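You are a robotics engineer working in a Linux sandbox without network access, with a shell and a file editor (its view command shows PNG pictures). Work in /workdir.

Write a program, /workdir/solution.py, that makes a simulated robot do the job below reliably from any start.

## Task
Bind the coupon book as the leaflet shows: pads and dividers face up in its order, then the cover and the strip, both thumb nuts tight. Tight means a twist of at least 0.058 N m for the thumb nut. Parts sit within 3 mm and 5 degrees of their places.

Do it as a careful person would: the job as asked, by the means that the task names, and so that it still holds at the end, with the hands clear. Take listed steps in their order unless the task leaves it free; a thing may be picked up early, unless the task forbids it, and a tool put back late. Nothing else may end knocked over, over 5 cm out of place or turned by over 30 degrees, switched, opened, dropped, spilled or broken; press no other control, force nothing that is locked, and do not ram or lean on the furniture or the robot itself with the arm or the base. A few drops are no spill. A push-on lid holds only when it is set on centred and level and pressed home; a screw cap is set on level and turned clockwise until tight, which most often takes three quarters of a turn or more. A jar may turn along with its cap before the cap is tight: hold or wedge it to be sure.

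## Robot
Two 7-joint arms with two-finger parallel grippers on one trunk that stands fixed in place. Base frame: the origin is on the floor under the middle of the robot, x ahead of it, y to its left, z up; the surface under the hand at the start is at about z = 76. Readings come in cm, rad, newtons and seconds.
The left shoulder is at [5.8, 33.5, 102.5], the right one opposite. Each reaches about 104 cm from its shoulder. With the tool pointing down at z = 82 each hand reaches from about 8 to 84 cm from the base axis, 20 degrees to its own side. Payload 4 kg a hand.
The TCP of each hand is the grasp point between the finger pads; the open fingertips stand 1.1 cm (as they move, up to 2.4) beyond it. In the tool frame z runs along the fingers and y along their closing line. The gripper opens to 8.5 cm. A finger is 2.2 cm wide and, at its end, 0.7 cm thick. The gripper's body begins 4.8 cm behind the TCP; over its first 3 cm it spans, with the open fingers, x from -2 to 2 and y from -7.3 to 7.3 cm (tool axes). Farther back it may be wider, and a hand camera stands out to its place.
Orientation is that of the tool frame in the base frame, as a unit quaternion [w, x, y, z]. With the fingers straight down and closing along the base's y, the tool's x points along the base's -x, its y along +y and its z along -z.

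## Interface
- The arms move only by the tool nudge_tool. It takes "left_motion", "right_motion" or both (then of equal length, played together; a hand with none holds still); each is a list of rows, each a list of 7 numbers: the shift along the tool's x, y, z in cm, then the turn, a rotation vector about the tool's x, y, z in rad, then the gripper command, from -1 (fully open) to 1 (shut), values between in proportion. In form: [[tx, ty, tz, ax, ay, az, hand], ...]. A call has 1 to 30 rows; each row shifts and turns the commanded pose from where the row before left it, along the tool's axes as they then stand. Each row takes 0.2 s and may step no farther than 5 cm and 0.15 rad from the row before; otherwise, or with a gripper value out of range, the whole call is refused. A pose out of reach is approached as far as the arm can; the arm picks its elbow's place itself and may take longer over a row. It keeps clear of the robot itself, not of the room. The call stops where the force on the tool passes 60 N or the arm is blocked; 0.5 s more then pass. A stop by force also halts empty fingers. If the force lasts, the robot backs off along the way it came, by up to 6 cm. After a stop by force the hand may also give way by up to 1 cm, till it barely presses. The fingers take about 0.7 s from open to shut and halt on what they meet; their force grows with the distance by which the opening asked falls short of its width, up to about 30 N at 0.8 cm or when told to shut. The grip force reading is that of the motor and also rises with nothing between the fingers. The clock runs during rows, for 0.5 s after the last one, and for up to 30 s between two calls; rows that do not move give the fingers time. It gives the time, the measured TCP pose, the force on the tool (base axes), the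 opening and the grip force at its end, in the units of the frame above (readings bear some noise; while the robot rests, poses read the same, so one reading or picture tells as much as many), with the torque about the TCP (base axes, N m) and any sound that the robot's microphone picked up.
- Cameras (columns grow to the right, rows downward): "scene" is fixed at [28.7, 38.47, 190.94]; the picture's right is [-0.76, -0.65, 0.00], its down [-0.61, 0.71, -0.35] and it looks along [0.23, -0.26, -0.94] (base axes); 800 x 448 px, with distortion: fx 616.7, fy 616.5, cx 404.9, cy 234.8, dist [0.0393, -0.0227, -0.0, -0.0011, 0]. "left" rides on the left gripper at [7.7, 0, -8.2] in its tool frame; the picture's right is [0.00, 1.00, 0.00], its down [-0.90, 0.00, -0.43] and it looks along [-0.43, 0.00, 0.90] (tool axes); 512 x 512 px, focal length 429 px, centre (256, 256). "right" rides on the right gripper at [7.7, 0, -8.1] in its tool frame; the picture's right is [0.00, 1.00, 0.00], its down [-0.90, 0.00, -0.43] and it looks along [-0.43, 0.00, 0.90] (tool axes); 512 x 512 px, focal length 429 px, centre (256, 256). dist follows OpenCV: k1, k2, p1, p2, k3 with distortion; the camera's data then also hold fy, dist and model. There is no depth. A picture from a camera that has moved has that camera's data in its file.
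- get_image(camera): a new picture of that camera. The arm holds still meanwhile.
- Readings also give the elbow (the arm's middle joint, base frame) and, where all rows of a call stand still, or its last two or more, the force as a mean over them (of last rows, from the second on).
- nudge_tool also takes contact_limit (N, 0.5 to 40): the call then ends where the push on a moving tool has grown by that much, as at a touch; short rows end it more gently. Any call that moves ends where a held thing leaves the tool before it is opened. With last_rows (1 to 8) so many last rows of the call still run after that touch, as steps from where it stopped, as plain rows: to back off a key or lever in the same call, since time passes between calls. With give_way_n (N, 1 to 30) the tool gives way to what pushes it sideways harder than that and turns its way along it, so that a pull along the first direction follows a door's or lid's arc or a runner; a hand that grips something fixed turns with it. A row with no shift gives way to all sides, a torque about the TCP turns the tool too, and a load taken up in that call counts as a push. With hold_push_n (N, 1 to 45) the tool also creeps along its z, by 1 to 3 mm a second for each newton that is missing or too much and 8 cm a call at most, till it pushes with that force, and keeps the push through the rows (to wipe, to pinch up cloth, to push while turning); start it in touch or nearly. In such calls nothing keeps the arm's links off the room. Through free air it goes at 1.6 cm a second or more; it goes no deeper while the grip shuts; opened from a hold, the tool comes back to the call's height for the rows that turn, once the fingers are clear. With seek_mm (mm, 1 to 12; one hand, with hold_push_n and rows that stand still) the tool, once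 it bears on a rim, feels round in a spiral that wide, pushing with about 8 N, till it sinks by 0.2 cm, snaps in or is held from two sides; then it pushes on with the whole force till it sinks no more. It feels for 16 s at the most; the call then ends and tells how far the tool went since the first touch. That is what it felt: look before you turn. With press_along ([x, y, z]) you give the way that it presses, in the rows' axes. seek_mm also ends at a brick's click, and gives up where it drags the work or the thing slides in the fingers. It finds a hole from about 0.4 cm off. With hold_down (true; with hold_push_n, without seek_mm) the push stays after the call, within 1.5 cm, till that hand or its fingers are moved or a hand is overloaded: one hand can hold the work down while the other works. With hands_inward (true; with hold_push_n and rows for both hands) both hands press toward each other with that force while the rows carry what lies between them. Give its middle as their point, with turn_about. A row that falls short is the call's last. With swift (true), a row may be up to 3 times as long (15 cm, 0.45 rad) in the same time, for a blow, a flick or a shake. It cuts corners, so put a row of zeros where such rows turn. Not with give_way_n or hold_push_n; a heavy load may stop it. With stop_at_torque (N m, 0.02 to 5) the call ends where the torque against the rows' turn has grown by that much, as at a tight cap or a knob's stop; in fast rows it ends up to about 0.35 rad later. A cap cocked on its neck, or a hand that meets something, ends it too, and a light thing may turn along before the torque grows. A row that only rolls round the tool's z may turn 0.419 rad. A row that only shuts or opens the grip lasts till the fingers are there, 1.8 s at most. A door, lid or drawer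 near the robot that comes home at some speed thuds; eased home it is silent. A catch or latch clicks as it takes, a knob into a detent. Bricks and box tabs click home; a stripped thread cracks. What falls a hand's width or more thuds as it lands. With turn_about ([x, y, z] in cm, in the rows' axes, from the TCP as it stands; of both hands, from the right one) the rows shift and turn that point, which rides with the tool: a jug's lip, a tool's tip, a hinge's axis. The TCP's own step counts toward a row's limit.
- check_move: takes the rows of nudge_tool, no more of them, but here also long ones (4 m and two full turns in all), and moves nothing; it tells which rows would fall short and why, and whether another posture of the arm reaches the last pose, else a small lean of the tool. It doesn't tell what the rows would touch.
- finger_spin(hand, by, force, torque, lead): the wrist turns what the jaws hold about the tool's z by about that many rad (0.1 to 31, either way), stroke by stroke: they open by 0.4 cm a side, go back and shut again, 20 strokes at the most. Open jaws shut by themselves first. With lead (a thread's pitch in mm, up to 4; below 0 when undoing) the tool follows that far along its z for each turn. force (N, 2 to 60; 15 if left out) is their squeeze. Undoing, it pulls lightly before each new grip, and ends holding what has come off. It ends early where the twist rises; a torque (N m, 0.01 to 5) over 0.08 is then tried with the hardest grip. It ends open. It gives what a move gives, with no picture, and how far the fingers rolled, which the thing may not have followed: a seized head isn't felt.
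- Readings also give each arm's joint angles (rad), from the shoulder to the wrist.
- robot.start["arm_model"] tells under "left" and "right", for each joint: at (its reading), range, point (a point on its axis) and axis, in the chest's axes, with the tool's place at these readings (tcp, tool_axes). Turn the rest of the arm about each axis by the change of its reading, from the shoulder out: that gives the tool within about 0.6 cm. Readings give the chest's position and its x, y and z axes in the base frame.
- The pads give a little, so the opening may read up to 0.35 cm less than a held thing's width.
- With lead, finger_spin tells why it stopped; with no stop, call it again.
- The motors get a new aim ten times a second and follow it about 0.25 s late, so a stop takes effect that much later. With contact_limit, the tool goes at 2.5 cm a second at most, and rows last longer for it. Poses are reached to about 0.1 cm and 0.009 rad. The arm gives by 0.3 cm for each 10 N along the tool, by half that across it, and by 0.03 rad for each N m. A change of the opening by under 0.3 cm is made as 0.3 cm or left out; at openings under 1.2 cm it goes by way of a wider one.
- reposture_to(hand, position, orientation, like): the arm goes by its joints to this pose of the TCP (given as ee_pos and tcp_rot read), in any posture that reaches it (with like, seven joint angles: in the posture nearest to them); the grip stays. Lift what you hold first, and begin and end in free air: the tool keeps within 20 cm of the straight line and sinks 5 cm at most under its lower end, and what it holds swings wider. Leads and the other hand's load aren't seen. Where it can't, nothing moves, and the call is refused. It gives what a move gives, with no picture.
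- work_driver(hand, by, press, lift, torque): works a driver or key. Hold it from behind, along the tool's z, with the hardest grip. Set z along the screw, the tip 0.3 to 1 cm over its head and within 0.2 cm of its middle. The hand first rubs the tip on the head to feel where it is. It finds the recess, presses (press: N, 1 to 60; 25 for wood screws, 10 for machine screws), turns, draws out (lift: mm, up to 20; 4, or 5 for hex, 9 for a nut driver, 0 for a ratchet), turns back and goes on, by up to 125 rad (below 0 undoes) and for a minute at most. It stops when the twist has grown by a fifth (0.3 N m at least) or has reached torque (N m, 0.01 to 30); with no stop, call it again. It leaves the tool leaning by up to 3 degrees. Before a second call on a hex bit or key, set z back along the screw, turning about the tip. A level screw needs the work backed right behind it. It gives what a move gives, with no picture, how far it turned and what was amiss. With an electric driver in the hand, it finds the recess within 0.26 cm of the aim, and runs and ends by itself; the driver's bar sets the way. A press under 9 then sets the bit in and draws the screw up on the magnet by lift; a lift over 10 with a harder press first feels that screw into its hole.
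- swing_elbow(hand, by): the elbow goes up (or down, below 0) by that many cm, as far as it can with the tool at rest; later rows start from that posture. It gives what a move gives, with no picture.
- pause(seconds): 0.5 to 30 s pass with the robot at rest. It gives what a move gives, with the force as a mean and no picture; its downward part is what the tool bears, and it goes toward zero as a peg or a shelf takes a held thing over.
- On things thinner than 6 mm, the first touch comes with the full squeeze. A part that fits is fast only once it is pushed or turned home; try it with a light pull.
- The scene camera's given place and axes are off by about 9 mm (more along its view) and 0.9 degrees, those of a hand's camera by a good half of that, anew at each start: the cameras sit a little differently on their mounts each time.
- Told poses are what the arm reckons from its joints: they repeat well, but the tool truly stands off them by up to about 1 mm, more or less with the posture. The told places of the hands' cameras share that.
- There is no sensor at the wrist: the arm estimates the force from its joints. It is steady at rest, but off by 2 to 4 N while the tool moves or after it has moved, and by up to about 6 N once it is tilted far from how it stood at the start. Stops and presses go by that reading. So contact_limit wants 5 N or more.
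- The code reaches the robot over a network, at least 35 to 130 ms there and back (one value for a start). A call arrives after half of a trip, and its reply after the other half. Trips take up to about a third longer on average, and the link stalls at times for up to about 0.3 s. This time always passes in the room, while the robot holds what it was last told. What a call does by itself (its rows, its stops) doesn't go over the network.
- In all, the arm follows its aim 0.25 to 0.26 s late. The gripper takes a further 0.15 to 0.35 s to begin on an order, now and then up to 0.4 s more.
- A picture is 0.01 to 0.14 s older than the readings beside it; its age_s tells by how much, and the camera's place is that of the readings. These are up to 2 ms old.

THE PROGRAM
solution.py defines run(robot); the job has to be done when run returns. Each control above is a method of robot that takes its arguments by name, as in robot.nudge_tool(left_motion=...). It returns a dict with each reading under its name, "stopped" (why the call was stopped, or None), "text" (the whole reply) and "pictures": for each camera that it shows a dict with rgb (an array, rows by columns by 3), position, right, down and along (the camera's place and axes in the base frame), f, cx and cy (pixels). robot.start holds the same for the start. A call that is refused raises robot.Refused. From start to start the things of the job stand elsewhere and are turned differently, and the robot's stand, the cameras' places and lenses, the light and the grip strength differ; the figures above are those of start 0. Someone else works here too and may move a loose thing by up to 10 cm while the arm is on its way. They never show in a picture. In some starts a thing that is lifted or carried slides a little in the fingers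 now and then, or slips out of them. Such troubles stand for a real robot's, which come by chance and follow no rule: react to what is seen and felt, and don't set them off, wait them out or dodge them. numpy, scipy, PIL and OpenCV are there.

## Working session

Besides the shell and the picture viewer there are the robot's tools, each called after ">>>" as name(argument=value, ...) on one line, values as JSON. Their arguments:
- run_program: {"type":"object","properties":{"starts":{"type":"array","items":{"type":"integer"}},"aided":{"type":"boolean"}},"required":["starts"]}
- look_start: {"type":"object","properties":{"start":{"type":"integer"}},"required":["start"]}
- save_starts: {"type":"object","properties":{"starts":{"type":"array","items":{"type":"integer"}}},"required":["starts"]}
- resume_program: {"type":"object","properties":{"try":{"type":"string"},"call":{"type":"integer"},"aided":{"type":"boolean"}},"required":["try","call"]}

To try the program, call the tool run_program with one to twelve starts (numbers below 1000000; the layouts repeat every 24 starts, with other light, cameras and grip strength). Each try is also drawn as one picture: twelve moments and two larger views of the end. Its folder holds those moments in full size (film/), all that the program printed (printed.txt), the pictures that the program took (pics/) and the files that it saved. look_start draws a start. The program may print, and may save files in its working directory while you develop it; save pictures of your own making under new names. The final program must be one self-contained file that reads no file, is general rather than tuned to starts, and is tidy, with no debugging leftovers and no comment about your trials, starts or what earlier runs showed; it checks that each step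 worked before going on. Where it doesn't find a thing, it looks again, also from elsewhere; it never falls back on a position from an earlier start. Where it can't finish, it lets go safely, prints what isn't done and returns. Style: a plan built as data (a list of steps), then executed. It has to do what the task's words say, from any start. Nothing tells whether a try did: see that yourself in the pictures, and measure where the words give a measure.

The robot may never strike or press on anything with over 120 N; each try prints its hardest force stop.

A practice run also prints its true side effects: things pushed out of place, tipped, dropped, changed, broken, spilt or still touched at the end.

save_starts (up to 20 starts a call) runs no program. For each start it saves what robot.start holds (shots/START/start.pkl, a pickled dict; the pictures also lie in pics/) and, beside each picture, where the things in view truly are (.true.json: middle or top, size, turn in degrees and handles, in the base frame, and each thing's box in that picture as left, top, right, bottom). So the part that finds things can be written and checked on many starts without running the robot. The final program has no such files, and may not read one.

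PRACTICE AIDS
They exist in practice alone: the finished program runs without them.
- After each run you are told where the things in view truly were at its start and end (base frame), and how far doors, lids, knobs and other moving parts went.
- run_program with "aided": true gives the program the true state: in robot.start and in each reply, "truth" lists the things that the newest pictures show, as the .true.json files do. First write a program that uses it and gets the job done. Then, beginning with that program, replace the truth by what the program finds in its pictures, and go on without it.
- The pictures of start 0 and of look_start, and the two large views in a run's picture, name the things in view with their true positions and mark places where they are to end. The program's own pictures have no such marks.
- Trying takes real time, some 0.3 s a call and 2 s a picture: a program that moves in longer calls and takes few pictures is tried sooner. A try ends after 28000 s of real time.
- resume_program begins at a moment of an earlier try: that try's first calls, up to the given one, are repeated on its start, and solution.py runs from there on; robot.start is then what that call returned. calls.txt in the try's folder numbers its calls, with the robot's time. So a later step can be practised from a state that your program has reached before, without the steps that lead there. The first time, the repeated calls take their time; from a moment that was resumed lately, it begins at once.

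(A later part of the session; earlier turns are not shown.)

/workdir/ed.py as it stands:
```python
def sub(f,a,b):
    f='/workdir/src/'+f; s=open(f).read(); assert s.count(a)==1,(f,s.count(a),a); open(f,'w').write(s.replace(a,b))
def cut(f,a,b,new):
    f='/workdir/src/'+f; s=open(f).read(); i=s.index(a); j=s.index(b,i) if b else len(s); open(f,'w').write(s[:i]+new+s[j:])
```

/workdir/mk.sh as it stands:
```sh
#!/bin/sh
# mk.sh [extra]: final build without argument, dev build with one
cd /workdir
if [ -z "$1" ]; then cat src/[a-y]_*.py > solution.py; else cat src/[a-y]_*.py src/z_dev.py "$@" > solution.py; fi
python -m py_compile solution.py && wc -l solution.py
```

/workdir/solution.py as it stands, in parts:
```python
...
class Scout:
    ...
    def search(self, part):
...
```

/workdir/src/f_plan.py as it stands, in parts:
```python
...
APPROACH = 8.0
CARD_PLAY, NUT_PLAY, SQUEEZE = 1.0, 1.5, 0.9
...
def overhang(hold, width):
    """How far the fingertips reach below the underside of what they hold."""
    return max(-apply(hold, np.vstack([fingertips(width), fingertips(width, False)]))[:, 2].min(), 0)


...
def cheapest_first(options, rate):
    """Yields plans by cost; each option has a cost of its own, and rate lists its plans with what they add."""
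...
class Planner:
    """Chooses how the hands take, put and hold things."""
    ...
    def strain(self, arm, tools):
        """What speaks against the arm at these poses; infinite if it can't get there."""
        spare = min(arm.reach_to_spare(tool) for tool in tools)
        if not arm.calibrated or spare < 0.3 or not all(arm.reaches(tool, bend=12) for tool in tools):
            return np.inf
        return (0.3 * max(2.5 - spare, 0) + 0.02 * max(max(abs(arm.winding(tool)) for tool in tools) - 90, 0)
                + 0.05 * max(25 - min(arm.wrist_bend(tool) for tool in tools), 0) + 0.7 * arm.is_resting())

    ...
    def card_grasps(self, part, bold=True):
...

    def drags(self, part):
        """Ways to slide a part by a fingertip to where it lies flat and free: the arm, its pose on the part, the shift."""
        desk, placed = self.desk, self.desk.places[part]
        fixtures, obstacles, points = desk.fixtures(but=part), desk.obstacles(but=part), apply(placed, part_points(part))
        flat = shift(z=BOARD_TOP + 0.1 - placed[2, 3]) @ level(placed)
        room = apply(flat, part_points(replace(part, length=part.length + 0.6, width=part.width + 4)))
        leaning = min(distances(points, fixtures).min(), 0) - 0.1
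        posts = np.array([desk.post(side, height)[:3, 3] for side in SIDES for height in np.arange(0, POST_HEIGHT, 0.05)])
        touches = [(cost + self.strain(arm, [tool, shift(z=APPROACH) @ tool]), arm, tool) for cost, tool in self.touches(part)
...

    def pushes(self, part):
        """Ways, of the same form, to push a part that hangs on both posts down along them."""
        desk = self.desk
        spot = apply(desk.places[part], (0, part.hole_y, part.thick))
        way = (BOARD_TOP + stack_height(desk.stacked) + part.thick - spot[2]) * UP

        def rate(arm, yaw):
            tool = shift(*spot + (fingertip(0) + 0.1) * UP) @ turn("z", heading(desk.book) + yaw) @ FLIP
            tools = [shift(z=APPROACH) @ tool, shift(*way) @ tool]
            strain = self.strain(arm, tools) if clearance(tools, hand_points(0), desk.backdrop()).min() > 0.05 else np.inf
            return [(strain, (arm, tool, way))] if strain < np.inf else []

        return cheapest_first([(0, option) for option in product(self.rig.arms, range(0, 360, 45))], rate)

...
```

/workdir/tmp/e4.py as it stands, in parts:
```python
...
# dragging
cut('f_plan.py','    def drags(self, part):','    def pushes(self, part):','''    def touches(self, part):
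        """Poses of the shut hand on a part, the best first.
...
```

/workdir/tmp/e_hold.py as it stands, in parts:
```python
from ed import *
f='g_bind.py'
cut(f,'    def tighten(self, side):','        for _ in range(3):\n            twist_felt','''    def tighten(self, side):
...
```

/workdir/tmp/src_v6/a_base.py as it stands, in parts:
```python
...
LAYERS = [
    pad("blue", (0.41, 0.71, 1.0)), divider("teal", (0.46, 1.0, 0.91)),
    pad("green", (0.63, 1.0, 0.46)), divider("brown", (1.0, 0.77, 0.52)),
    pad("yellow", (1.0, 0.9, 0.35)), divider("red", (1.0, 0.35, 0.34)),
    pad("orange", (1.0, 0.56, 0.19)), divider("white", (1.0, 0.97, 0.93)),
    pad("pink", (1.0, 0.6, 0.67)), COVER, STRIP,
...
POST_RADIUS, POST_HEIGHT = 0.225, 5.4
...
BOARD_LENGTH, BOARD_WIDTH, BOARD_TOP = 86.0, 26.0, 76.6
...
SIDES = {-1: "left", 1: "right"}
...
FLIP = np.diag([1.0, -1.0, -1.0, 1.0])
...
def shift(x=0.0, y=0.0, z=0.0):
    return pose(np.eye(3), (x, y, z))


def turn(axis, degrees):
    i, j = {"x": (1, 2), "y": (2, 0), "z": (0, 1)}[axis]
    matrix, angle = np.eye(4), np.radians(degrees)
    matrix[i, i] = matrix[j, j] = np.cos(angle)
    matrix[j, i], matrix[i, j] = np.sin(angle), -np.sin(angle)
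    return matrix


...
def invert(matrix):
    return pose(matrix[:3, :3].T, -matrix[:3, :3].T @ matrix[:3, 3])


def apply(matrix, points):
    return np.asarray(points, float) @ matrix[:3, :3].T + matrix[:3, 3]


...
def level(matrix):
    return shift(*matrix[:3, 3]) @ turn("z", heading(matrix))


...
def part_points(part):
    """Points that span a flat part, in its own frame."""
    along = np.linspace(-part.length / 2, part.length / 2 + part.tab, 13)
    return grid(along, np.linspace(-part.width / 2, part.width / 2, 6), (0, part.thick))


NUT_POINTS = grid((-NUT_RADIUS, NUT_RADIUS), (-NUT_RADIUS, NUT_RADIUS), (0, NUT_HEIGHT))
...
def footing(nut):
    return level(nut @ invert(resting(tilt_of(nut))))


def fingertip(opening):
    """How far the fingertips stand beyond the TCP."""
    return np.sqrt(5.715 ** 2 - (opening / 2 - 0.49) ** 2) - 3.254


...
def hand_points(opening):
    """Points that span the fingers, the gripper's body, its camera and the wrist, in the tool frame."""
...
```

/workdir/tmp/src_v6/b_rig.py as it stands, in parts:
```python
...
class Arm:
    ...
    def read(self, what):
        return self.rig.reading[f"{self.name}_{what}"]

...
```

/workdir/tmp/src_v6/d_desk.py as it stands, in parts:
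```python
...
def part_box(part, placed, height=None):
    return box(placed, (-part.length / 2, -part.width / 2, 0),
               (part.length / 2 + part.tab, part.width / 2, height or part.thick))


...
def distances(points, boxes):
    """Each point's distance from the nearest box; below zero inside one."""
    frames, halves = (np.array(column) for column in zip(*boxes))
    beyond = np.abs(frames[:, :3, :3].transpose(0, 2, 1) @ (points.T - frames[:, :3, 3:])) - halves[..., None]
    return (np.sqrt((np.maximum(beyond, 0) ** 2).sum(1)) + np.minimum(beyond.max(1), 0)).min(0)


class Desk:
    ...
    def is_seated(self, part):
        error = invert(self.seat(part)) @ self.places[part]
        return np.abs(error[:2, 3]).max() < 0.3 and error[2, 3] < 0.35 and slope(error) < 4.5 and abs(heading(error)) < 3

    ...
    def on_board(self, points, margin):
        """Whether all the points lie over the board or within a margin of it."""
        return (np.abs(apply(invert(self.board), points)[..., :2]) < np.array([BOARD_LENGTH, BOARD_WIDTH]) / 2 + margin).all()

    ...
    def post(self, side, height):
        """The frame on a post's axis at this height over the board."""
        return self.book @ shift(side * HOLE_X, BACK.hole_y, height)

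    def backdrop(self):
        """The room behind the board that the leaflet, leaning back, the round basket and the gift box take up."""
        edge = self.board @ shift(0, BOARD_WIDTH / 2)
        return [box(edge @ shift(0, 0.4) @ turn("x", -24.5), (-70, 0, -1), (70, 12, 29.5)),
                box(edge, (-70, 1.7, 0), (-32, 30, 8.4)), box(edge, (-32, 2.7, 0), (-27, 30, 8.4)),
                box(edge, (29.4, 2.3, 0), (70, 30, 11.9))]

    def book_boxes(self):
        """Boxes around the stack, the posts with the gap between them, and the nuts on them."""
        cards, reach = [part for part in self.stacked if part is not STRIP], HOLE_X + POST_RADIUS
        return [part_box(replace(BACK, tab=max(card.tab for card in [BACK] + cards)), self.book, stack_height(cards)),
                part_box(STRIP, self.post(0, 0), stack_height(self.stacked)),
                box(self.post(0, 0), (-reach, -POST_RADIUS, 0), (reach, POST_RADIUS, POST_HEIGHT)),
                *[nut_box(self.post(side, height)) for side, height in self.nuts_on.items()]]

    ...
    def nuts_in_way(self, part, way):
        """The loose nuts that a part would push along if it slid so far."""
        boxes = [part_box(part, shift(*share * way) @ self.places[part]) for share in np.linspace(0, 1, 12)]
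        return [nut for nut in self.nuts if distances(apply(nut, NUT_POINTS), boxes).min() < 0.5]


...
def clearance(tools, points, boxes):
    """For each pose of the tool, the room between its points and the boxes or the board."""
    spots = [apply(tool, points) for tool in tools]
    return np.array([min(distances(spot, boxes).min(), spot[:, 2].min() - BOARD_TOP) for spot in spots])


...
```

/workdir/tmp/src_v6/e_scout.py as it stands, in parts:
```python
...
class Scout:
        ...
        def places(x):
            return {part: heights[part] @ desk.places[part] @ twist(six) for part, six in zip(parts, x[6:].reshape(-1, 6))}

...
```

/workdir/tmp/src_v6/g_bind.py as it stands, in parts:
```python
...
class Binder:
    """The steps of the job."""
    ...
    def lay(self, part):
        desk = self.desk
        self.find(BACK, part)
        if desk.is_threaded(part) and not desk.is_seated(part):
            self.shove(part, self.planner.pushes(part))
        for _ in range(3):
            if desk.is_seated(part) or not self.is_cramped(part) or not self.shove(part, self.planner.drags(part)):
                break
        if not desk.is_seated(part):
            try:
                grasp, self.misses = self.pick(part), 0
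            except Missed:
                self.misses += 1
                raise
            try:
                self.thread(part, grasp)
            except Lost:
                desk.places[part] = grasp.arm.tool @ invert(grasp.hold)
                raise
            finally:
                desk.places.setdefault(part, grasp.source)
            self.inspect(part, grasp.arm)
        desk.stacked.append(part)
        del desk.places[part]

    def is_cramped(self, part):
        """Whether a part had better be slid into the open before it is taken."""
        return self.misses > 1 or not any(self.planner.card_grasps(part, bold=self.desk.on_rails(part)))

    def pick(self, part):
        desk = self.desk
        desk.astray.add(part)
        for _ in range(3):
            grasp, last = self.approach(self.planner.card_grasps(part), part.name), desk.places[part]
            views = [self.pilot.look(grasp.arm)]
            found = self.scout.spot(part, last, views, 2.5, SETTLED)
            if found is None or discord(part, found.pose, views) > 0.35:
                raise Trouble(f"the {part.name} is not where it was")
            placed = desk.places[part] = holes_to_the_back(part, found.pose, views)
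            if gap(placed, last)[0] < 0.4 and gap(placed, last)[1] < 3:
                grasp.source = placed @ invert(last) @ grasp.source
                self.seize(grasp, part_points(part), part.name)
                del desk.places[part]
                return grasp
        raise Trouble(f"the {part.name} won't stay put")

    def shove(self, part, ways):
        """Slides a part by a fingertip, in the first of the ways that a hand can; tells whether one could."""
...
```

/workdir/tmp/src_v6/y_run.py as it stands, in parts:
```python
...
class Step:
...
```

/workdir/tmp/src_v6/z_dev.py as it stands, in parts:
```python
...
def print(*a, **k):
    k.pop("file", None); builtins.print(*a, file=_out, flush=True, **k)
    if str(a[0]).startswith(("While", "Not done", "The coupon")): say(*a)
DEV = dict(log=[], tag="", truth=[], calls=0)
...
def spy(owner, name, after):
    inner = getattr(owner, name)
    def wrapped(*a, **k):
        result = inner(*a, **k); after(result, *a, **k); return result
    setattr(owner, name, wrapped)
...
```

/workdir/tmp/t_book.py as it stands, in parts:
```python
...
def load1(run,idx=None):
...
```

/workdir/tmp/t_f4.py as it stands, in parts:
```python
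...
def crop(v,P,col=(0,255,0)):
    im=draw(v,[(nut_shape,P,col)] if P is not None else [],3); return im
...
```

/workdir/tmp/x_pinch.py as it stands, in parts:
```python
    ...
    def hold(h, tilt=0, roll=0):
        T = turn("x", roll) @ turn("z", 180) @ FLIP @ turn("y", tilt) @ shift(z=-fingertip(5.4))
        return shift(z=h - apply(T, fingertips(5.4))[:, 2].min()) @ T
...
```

```bash
cd /workdir; sed -n '/def on_board/,/def backdrop/p' src/d_desk.py | head -24; PYTHONPATH=. python - <<'E'
from ed import *
cut('f_plan.py','    def drags(self, part):','    def pushes(self, part):','''    def reachable_touches(self, part):
        obstacles = self.desk.obstacles(but=part)
        touches = [(cost + self.strain(arm, [tool, shift(z=APPROACH) @ tool]), arm, tool) for cost, tool in self.touches(part)
                   if clearance([tool, shift(z=2) @ tool, shift(z=APPROACH) @ tool], hand_points(0), obstacles).min() > 0.1
                   for arm in self.rig.arms]
        return sorted((touch for touch in touches if touch[0] < np.inf), key=lambda touch: touch[0])

    def shoves(self, part, touches, way, extra=0):
        """For each arm, the best of the touches from which it can slide the part so far, with its cost."""
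        obstacles, plans = self.desk.obstacles(but=part), {}
        for cost, arm, tool in touches:
            tools = [shift(*share * way) @ tool for share in (0.1, 0.3, 0.6, 1)]
            if arm not in plans and self.strain(arm, tools) < np.inf and clearance(tools, hand_points(0), obstacles).min() > 0.05:
                plans[arm] = cost + extra, (arm, tool, way)
        return plans.values()

    def drags(self, part):
        """Ways to slide a part by a fingertip to where it lies flat and free: the arm, its pose on the part, the shift."""
        desk, placed = self.desk, self.desk.places[part]
        fixtures, points, touches = desk.fixtures(but=part), apply(placed, part_points(part)), self.reachable_touches(part)
        flat = shift(z=BOARD_TOP + 0.1 - placed[2, 3]) @ level(placed)
        room = apply(flat, part_points(replace(part, length=part.length + 0.6, width=part.width + 4)))
        leaning = min(distances(points, fixtures).min(), 0) - 0.1
        posts = np.array([desk.post(side, height)[:3, 3] for side in SIDES for height in np.arange(0, POST_HEIGHT, 0.05)])

        def rate(distance, direction):
            way = apply(turn("z", direction), (distance, 0, 0))
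            pushed = desk.nuts_in_way(part, way)
            berth = np.vstack([room] + [apply(footing(nut), 2 * NUT_POINTS) for nut in pushed]) + way
            if not desk.on_board(berth, 0.5) or distances(berth, fixtures).min() < 0.1:
                return []
            if any(distances(points + share * way, fixtures).min() < leaning for share in np.linspace(0, 1, 12)):
                return []
            return self.shoves(part, touches, way, 12 * len(pushed))

        hooked = distances(posts, [part_box(part, placed)]).min() < 0
        options = [] if hooked or not touches else product(np.arange(1.5, 24, 1.5), range(0, 360, 15))
        return cheapest_first([(option[0], option) for option in options], rate)

    def rail_slides(self, part):
        """Ways, of the same form, to slide a part along its rails to where an upright hand has more room round it."""
        desk, placed = self.desk, self.desk.places[part]
        boxes = desk.backdrop() + [part_box(other, there) for other, there in desk.places.items() if other is not part]
        hand = apply(placed @ shift(z=fingertip(part.width) - 0.3) @ FLIP, hand_points(part.width + CARD_PLAY))
        points = apply(placed, part_points(part))
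        rooms = {y: min(distances(hand + y * desk.board[:3, 1], boxes).min(), 1) for y in sorted(np.arange(-18, 19) / 4, key=abs)
                 if y == 0 or desk.on_board(points + y * desk.board[:3, 1], 0)}
        best = max(rooms, key=rooms.get)
        if abs(best) < 0.5 or rooms[best] < 0.1 or distances(points, desk.book_boxes()).min() < 0.5:
            return []
        return [plan for _, plan in self.shoves(part, self.reachable_touches(part), best * desk.board[:3, 1])]

''')
sub('g_bind.py','if desk.is_seated(part) or not self.is_cramped(part) or not self.shove(part, self.planner.drags(part)):','if desk.is_seated(part) or not self.make_room(part):')
cut('g_bind.py','    def is_cramped(self, part):','    def pick(self, part):','''    def make_room(self, part):
        """Slides a part into the open if it can't well be taken where it lies; tells whether it did."""
        on_rails = self.desk.on_rails(part)
        cramped = self.misses > 1 or not any(self.planner.card_grasps(part, bold=on_rails))
        if on_rails and (cramped or self.misses) and self.shove(part, self.planner.rail_slides(part)):
            return True
        return cramped and self.shove(part, self.planner.drags(part))

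''')
E
cat > tmp/t_143b.py <<'E'
__name__='x'; exec(open('/workdir/tmp/t_book.py').read())
d,rig,get=load1('035_start143')
for i in (28,31,35):
    v,desk,S=get(i)
    for a in rig.arms: a.calibrated=True
    part=LAYERS[3]; P=Planner(rig,desk); placed=desk.places[part]
    ways=P.rail_slides(part); print(i,[(a.name,(invert(desk.board)@T)[:3,3],desk.board[:3,:3].T@w) for a,T,w in ways], [desk.board[:3,:3].T@w for a,T,w in islice(P.drags(part),1)])
    if i==28: print('  others',[(p.name,[round((desk.board[:3,:3].T@w)[1],2) for a,T,w in P.rail_slides(p)]) for p in LAYERS[4:]])
    if ways:
        desk.places[part]=shift(*ways[0][2])@placed
        print('  then',[(g.arm.name,g.hold[:3,2],round(overhang(g.hold,g.width),2)) for g in islice(P.card_grasps(part),1)])
E
timeout 40 python tmp/t_143b.py
cat > tmp/x_rs.py <<'E'

_run2 = run
def run(robot):
    global PLAN
    if "truth" in robot.start:
        DEV["limit"] = 720
        def lay_missed(self, part):
            if not DEV.get("once"): DEV["once"], self.misses = True, 1
            self.lay(part)
        Binder.lay_missed = lay_missed
        spy(Binder, "shove", lambda r, self, part, ways: print("X shove", r, (invert(self.desk.board) @ self.desk.places[part])[:3, 3]))
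        PLAN = PLAN[:2] + [Step("brown", "lay_missed", (LAYERS[3],), 3)]
    else:
        DEV["limit"] = 1e9
    _run2(robot)
E
./mk.sh tmp/x_rs.py
```

```text
    def on_board(self, points, margin):
        """Whether all the points lie over the board or within a margin of it."""
        return (np.abs(apply(invert(self.board), points)[..., :2]) < np.array([BOARD_LENGTH, BOARD_WIDTH]) / 2 + margin).all()

    def on_rails(self, part):
        return abs(self.places[part][2, 3] - BOARD_TOP - RAIL_HEIGHT) < 0.25 and slope(self.places[part]) < 2.5

    def owner(self, point, margin=0.0):
        """The part that lies under this point, if any."""
        for part, placed in self.places.items():
            x, y, _ = apply(invert(placed), point)
            if abs(x - part.tab / 2) < (part.length + part.tab) / 2 + margin and abs(y) < part.width / 2 + margin:
                return part
        return None

    def forget_nut(self, nut):
        self.nuts, self.lost_nut = [other for other in self.nuts if other is not nut], nut

    def post(self, side, height):
        """The frame on a post's axis at this height over the board."""
        return self.book @ shift(side * HOLE_X, BACK.hole_y, height)

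    def backdrop(self):
28 [('left', array([34.36,  9.28,  3.57]), array([-0. , -1.5, -0. ])), ('right', array([34.36,  9.67,  3.67]), array([-0. , -1.5, -0. ]))] [array([-11.59,  -3.11,  -0.  ])]
  others [('yellow pad', []), ('red divider', []), ('orange pad', []), ('white divider', [np.float64(-0.75), np.float64(-0.75)]), ('pink pad', []), ('front cover', []), ('binding strip', [])]
  then [('left', array([ 0.,  0., -1.]), np.float64(0.3))]
31 [('right', array([34.41, 10.04,  3.47]), array([-0.  , -2.25, -0.  ])), ('left', array([34.42,  8.69,  3.47]), array([-0.  , -2.25, -0.  ]))] [array([-11.59,  -3.11,  -0.  ])]
  then [('left', array([ 0.,  0., -1.]), np.float64(0.3))]
35 [] []
2405 solution.py
```

```bash
cd /workdir; sed -i 's/= 720/= 780/' tmp/x_rs.py; ./mk.sh tmp/x_rs.py
```

```text
2405 solution.py
```

>>> run_program(starts=[143,5,126,130,131], aided=true)

```text
start 143: the program ran to its end; ended at 176 s after 86 calls; force stops 0; side effects: none; picture: runs/036_start143/film.png
truly, at the start (base frame, cm): blue coupon pad middle [48.1, -8.5, 77.7], turned -135.0 degrees; teal tab divider middle [73.1, 16.6, 77.5], turned -135.0 degrees; green coupon pad middle [91.4, 22.5, 77.7], turned -135.0 degrees; brown tab divider middle [42.1, -26.7, 77.5], turned -135.0 degrees; yellow coupon pad middle [36.4, -20.1, 77.7], turned -135.0 degrees; red tab divider middle [78.6, 34.4, 77.5], turned -135.0 degrees; orange coupon pad middle [67.4, 23.1, 77.7], turned -135.0 degrees; white tab divider middle [53.8, -15.1, 77.5], turned -135.0 degrees; pink coupon pad middle [85.2, 28.7, 77.7], turned -135.0 degrees; floral front cover middle [41.9, -2.3, 77.5], turned -135.0 degrees; binding strip middle [79.7, 10.8, 77.5], turned -135.0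 degrees; thumb nut middle [57.0, 14.4, 77.2], turned 163.0 degrees; thumb nut middle [51.5, 0.6, 77.2], turned -157.0 degrees; box lid middle [50.2, -37.5, 85.7], turned -135.0 degrees; gift box middle [50.2, -37.5, 80.8], turned -135.0 degrees; blue card offcut middle [62.9, -30.4, 76.0], turned -73.0 degrees
truly, at the end (base frame, cm): blue coupon pad middle [48.1, -8.5, 77.7], turned -135.0 degrees; teal tab divider middle [73.1, 16.6, 77.5], turned -135.0 degrees; green coupon pad middle [91.4, 22.5, 77.7], turned -135.0 degrees; brown tab divider middle [63.6, 0.7, 77.0], turned -135.0 degrees; yellow coupon pad middle [36.4, -20.1, 77.7], turned -135.0 degrees; red tab divider middle [78.6, 34.4, 77.5], turned -135.0 degrees; orange coupon pad middle [67.4, 23.1, 77.7], turned -135.0 degrees; white tab divider middle [53.8, -15.0, 77.5], turned -135.0 degrees; pink coupon pad middle [85.2, 28.7, 77.7], turned -135.0 degrees; floral front cover middle [41.9, -2.3, 77.5], turned -135.0 degrees; binding strip middle [79.7, 10.8, 77.5], turned -135.0 degrees; thumb nut middle [57.0, 14.4, 77.2], turned 163.0 degrees; thumb nut middle [51.5, 0.6, 77.2], turned -157.0 degrees; box lid middle [50.2, -37.5, 85.7], turned -135.0 degrees; gift box middle [50.2, -37.5, 80.8], turned -135.0 degrees
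truly, parts that move: embosser lever turns from -22 (shut) to 2 (open) degrees: -22 at the start, -22 to -22 on the way, -22 at the end; top right drawer cabinet drawer slides from 0 (shut) to 315 (open) mm: 0 at the start, 0 to 0 on the way, 0 at the end
The coupon book is bound.

start 5: the program ran to its end; ended at 196 s after 91 calls; force stops 0; side effects: none; picture: runs/036_start5/film.png
truly, at the start (base frame, cm): blue coupon pad middle [51.6, 2.1, 77.7], turned -135.0 degrees; teal tab divider middle [76.6, 27.2, 77.5], turned -135.0 degrees; green coupon pad middle [94.9, 33.1, 77.7], turned -135.0 degrees; brown tab divider middle [45.7, -16.1, 77.5], turned -135.0 degrees; yellow coupon pad middle [40.0, -9.5, 77.7], turned -135.0 degrees; red tab divider middle [82.2, 45.0, 77.5], turned -135.0 degrees; orange coupon pad middle [70.9, 33.7, 77.7], turned -135.0 degrees; white tab divider middle [57.3, -4.4, 77.5], turned -135.0 degrees; pink coupon pad middle [88.7, 39.3, 77.7], turned -135.0 degrees; floral front cover middle [45.5, 8.3, 77.5], turned -135.0 degrees; binding strip middle [83.2, 21.4, 77.5], turned -135.0 degrees; thumb nut middle [72.9, 9.8, 77.2], turned 157.0 degrees; thumb nut middle [60.7, 13.9, 77.2], turned -152.0 degrees; box lid middle [53.7, -26.9, 85.7], turned -135.0 degrees; gift box middle [53.7, -26.9, 80.8], turned -135.0 degrees; blue card offcut middle [66.4, -19.8, 76.0], turned -73.0 degrees
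truly, at the end (base frame, cm): blue coupon pad middle [51.6, 2.1, 77.7], turned -135.0 degrees; teal tab divider middle [76.6, 27.2, 77.5], turned -135.0 degrees; green coupon pad middle [94.9, 33.1, 77.7], turned -135.0 degrees; brown tab divider middle [67.2, 11.3, 77.0], turned -135.0 degrees; yellow coupon pad middle [39.9, -9.5, 77.7], turned -135.0 degrees; red tab divider middle [82.2, 45.0, 77.5], turned -135.0 degrees; orange coupon pad middle [70.9, 33.7, 77.7], turned -135.0 degrees; white tab divider middle [57.3, -4.4, 77.5], turned -135.0 degrees; pink coupon pad middle [88.7, 39.3, 77.7], turned -135.0 degrees; floral front cover middle [45.5, 8.3, 77.5], turned -135.0 degrees; binding strip middle [83.2, 21.4, 77.5], turned -135.0 degrees; thumb nut middle [72.9, 9.8, 77.2], turned 157.0 degrees; thumb nut middle [60.7, 13.9, 77.2], turned -152.0 degrees
The coupon book is bound.

start 126: the program ran to its end; ended at 197 s after 90 calls; force stops 0; side effects: none; picture: runs/036_start126/film.png
truly, at the start (base frame, cm): blue coupon pad middle [40.0, 23.0, 77.7], turned -90.0 degrees; teal tab divider middle [40.0, 58.4, 77.5], turned -90.0 degrees; green coupon pad middle [48.7, 75.5, 77.7], turned -90.0 degrees; brown tab divider middle [48.7, 5.9, 77.5], turned -90.0 degrees; yellow coupon pad middle [40.0, 6.5, 77.7], turned -90.0 degrees; red tab divider middle [31.3, 74.9, 77.5], turned -90.0 degrees; orange coupon pad middle [31.3, 59.0, 77.7], turned -90.0 degrees; white tab divider middle [48.7, 22.4, 77.5], turned -90.0 degrees; pink coupon pad middle [40.0, 75.5, 77.7], turned -90.0 degrees; floral front cover middle [31.3, 23.0, 77.5], turned -90.0 degrees; binding strip middle [48.7, 59.0, 77.5], turned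 -90.0 degrees; thumb nut middle [49.9, 33.1, 77.2], turned 167.0 degrees; thumb nut middle [28.7, 10.6, 77.2], turned 101.0 degrees; box lid middle [62.0, 4.0, 85.7], turned -90.0 degrees; gift box middle [62.0, 4.0, 80.8], turned -90.0 degrees
truly, at the end (base frame, cm): blue coupon pad middle [40.0, 23.0, 77.7], turned -90.0 degrees; teal tab divider middle [40.0, 58.4, 77.5], turned -90.0 degrees; brown tab divider middle [44.5, 40.4, 77.0], turned -90.0 degrees; yellow coupon pad middle [40.0, 6.5, 77.7], turned -90.0 degrees; orange coupon pad middle [31.3, 59.0, 77.7], turned -90.0 degrees; white tab divider middle [48.7, 22.4, 77.5], turned -90.0 degrees; floral front cover middle [31.3, 23.0, 77.5], turned -90.0 degrees; binding strip middle [48.7, 59.0, 77.5], turned -90.0 degrees; thumb nut middle [49.9, 33.1, 77.2], turned 167.0 degrees; thumb nut middle [28.7, 10.6, 77.2], turned 101.0 degrees; grey work board middle [39.5, 41.0, 76.7], turned -90.0 degrees; back cover middle [44.5, 41.0, 79.3], turned -90.0 degrees
The coupon book is bound.

start 130: the program ran to its end; ended at 183 s after 89 calls; force stops 0; side effects: none; picture: runs/036_start130/film.png
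truly, at the start (base frame, cm): blue coupon pad middle [48.1, -15.5, 77.7], turned -135.0 degrees; teal tab divider middle [73.1, 9.5, 77.5], turned -135.0 degrees; green coupon pad middle [91.4, 15.4, 77.7], turned -135.0 degrees; brown tab divider middle [42.2, -33.8, 77.5], turned -135.0 degrees; yellow coupon pad middle [36.4, -27.2, 77.7], turned -135.0 degrees; red tab divider middle [78.6, 27.3, 77.5], turned -135.0 degrees; orange coupon pad middle [67.4, 16.1, 77.7], turned -135.0 degrees; white tab divider middle [53.8, -22.1, 77.5], turned -135.0 degrees; pink coupon pad middle [85.2, 21.6, 77.7], turned -135.0 degrees; floral front cover middle [41.9, -9.4, 77.5], turned -135.0 degrees; binding strip middle [79.7, 3.8, 77.5], turned -135.0 degrees; thumb nut middle [69.5, -8.1, 77.2], turned -32.0 degrees; thumb nut middle [61.6, 0.4, 77.2], turned -111.0 degrees; box lid middle [50.2, -44.5, 85.7], turned -135.0 degrees; gift box middle [50.2, -44.5, 80.8], turned -135.0 degrees; blue card offcut middle [62.9, -37.5, 76.0], turned -73.0 degrees
truly, at the end (base frame, cm): blue coupon pad middle [48.1, -15.5, 77.7], turned -135.0 degrees; teal tab divider middle [73.1, 9.5, 77.5], turned -135.0 degrees; green coupon pad middle [91.4, 15.4, 77.7], turned -135.0 degrees; brown tab divider middle [63.5, -6.4, 77.0], turned -135.0 degrees; yellow coupon pad middle [36.4, -27.2, 77.7], turned -135.0 degrees; red tab divider middle [78.6, 27.3, 77.5], turned -135.0 degrees; orange coupon pad middle [67.4, 16.1, 77.7], turned -135.0 degrees; white tab divider middle [53.8, -22.1, 77.5], turned -135.0 degrees; pink coupon pad middle [85.2, 21.6, 77.7], turned -135.0 degrees; floral front cover middle [41.9, -9.4, 77.5], turned -135.0 degrees; binding strip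 middle [79.7, 3.8, 77.5], turned -135.0 degrees; thumb nut middle [69.5, -8.1, 77.2], turned -32.0 degrees; thumb nut middle [61.6, 0.4, 77.2], turned -111.0 degrees; box lid middle [50.2, -44.5, 85.7], turned -135.0 degrees; gift box middle [50.2, -44.5, 80.8], turned -135.0 degrees
The coupon book is bound.

start 131: the program ran to its end; ended at 180 s after 88 calls; force stops 0; side effects: none; picture: runs/036_start131/film.png
truly, at the start (base frame, cm): blue coupon pad middle [51.6, -4.9, 77.7], turned -135.0 degrees; teal tab divider middle [76.6, 20.1, 77.5], turned -135.0 degrees; green coupon pad middle [94.9, 26.0, 77.7], turned -135.0 degrees; brown tab divider middle [45.7, -23.2, 77.5], turned -135.0 degrees; yellow coupon pad middle [40.0, -16.6, 77.7], turned -135.0 degrees; red tab divider middle [82.2, 37.9, 77.5], turned -135.0 degrees; orange coupon pad middle [70.9, 26.7, 77.7], turned -135.0 degrees; white tab divider middle [57.3, -11.5, 77.5], turned -135.0 degrees; pink coupon pad middle [88.7, 32.2, 77.7], turned -135.0 degrees; floral front cover middle [45.5, 1.2, 77.5], turned -135.0 degrees; binding strip middle [83.2, 14.4, 77.5], turned -135.0 degrees; thumb nut middle [57.4, 18.5, 77.2], turned 47.0 degrees; thumb nut middle [64.6, 9.8, 77.2], turned -172.0 degrees; box lid middle [53.7, -33.9, 85.7], turned -135.0 degrees; gift box middle [53.7, -33.9, 80.8], turned -135.0 degrees; blue card offcut middle [66.4, -26.9, 76.0], turned -73.0 degrees
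truly, at the end (base frame, cm): blue coupon pad middle [51.6, -4.9, 77.7], turned -135.0 degrees; teal tab divider middle [76.6, 20.1, 77.5], turned -135.0 degrees; green coupon pad middle [94.9, 26.0, 77.7], turned -135.0 degrees; brown tab divider middle [67.1, 4.2, 77.0], turned -135.0 degrees; yellow coupon pad middle [39.9, -16.6, 77.7], turned -135.0 degrees; red tab divider middle [82.2, 37.9, 77.5], turned -135.0 degrees; orange coupon pad middle [70.9, 26.7, 77.7], turned -135.0 degrees; white tab divider middle [57.3, -11.5, 77.5], turned -135.0 degrees; pink coupon pad middle [88.7, 32.2, 77.7], turned -135.0 degrees; floral front cover middle [45.5, 1.2, 77.5], turned -135.0 degrees; binding strip middle [83.2, 14.4, 77.5], turned -135.0 degrees; thumb nut middle [57.4, 18.5, 77.2], turned 47.0 degrees; thumb nut middle [64.6, 9.8, 77.2], turned -172.0 degrees; box lid middle [53.7, -33.9, 85.7], turned -135.0 degrees
truly, parts that move: embosser lever turns from -22 (shut) to 2 (open) degrees: -22 at the start, -22 to -22 on the way, -22 at the end
The coupon book is bound.
```

```bash
cd /workdir; ./mk.sh; grep -h "^X\|grasp\|While\|   grip" runs/036_*/dev.txt | cut -c1-90; python -m pyflakes solution.py 2>/dev/null; python - <<'E'
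import re,ast
s=open('solution.py').read(); t=ast.parse(s)
names=[n.name for n in ast.walk(t) if isinstance(n,(ast.FunctionDef,ast.ClassDef))]+[x.id for n in t.body if isinstance(n,ast.Assign) for g in n.targets for x in ast.walk(g) if isinstance(x,ast.Name)]
print('unused',[n for n in names if len(re.findall(r'\b'+n+r'\b',s))<2])
print([l for l in s.split('\n') if re.search(r'\bDEV\b|truth|pickle|open\(|import ',l)])
print(s[:700])
E
python - <<'E'
from PIL import Image
ims=[Image.open(f'/workdir/runs/035_start{s}/film.png').crop((130,620,600,920)) for s in (121,123,126,132,134,135)]
o=Image.new('RGB',(470*3,600))
for k,i in enumerate(ims): o.paste(i,(k%3*470,k//3*300))
o.save('/workdir/tmp/a.png')
E
grep -h -A3 "left the fingers\|won't go on\|is not where\|missed the thumb" runs/035_start{123,135}/dev.txt | grep -v "pic " | cut -c1-140 | head -20; grep -B4 "has left" runs/035_start135/dev.txt | cut -c1-260
```

```text
2282 solution.py
X shove True [34.46  8.2   0.82]
   grasp left x0.0 s0 t0 r3 o0.54
   grip 4.50 5.41 34.7 [-0.5, 0.5, 1.0]
X shove True [34.45  7.91  0.81]
   grasp right x0.0 s180 t0 r0 o0.30
   grip 4.50 5.4 42.4 [-0.5, -0.6, 1.5]
X shove True [34.48  8.    0.51]
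   grasp left x0.0 s180 t0 r0 o0.30
   grip 4.50 5.4 23.2 [0.0, -0.1, -0.9]
X shove True [34.27  8.23  0.83]
   grasp right x0.0 s180 t0 r3 o0.54
   grip 4.50 5.39 21.0 [0.0, 0.1, 1.2]
X shove True [34.33  8.34  0.72]
   grasp left x0.0 s180 t0 r3 o0.54
   grip 4.50 5.39 34.2 [-0.5, -0.1, 3.9]
unused []
['from dataclasses import dataclass, replace', 'from functools import lru_cache', 'from itertools import islice, product', 'import cv2', 'import numpy as np', 'from scipy.optimize import linear_sum_assignment', 'from scipy.spatial.transform import Rotation']
"""Binds the coupon book: threads pads, dividers, cover and strip on the posts and tightens both thumb nuts.

Lengths are in cm, poses are 4x4 matrices in the base frame. A flat part's origin is the middle of its
underside; x runs along it, y toward its holes and z out of its face. The board's x runs to the reader's
right and its y toward the leaflet.
"""
from dataclasses import dataclass, replace
from functools import lru_cache
from itertools import islice, product

import cv2
import numpy as np
from scipy.optimize import linear_sum_assignment
from scipy.spatial.transform import Rotation


# ---------------------------------------------------------------- the job

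@dataclass(frozen=True)
cl
While laying the binding strip on the posts: the binding strip is not where it was.
   recognise binding strip True (array([79.77, 10.72, 77.4 ]), '')
--
While laying the binding strip on the posts: the binding strip is not where it was.
   recognise binding strip True (array([79.81, 10.67, 77.14]), '')
--
While setting on the left thumb nut: the fingers missed the thumb nut.
   grasp left x0.0 s0 t0 r0 o0.00
--
While laying the green pad on the posts: the green pad has left the fingers.
   recognise green pad True (array([94.52, 25.38, 77.4 ]), '')
--
While laying the binding strip on the posts: the binding strip won't go on the posts.
   call nudge_tool left 8 [82.23 13.24 80.42] F [2.3, -0.4, -2.2] w 0.55 0.1 q [ 0.6  1.4  0.5  0.4  0.1  1.2 -1.3] t 507.5 stopped in row 7
   let go at [83.26 14.33 78.15]
the load has left the fingers
   recognise binding strip True (array([83.16, 14.34, 77.35]), '')
--
While setting on the left thumb nut: the fingers missed the thumb nut.
   grasp left x-0.1 s0 t15 r0 o0.00
   [pic 23 pick t163.3]
   spot ('1.00 sight 1.00', array([0.04, 0.02, 0.03]), 'discord 0.01', '')
   grip 4.50 5.45 35.9 [1.0, 1.3, -2.1]
   call nudge_tool left 20 [89.42 22.71 88.45] F [0.2, -1.4, -1.4] w 4.49 0.1 q [ 0.4  1.2  0.4  0.6  0.4  1.  -1.4] t 171.2 stopped in row 4 (left hand): the held thing left the tool; the commanded pose is now the  []
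While laying the green pad on the posts: the green pad has left the fingers.
--
      change [-0.02  0.02  0.04] [ 3.23 -0.86  0.12] 
While laying the binding strip on the posts: the binding strip won't go on the posts.
   call nudge_tool left 8 [82.23 13.24 80.42] F [2.3, -0.4, -2.2] w 0.55 0.1 q [ 0.6  1.4  0.5  0.4  0.1  1.2 -1.3] t 507.5 stopped in row 7 (left hand): the held thing left the tool; the commanded pose is now the  []
   let go at [83.26 14.33 78.15]
the load has left the fingers
```

View /workdir/tmp/a.png

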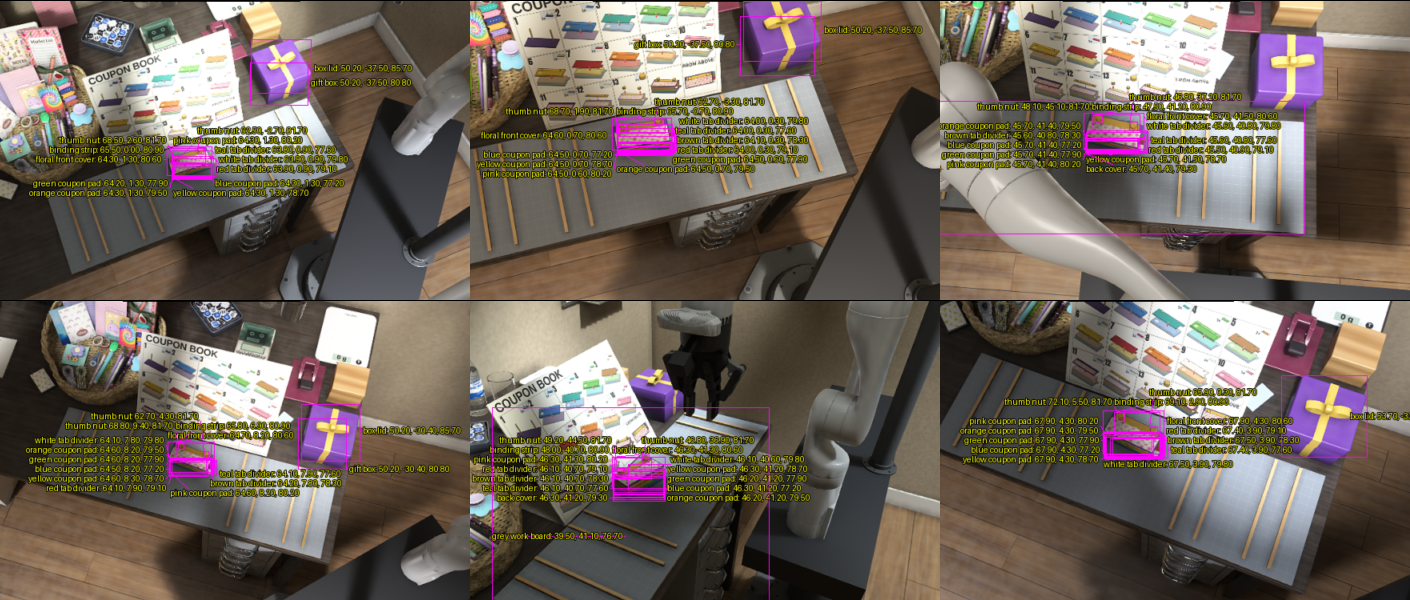

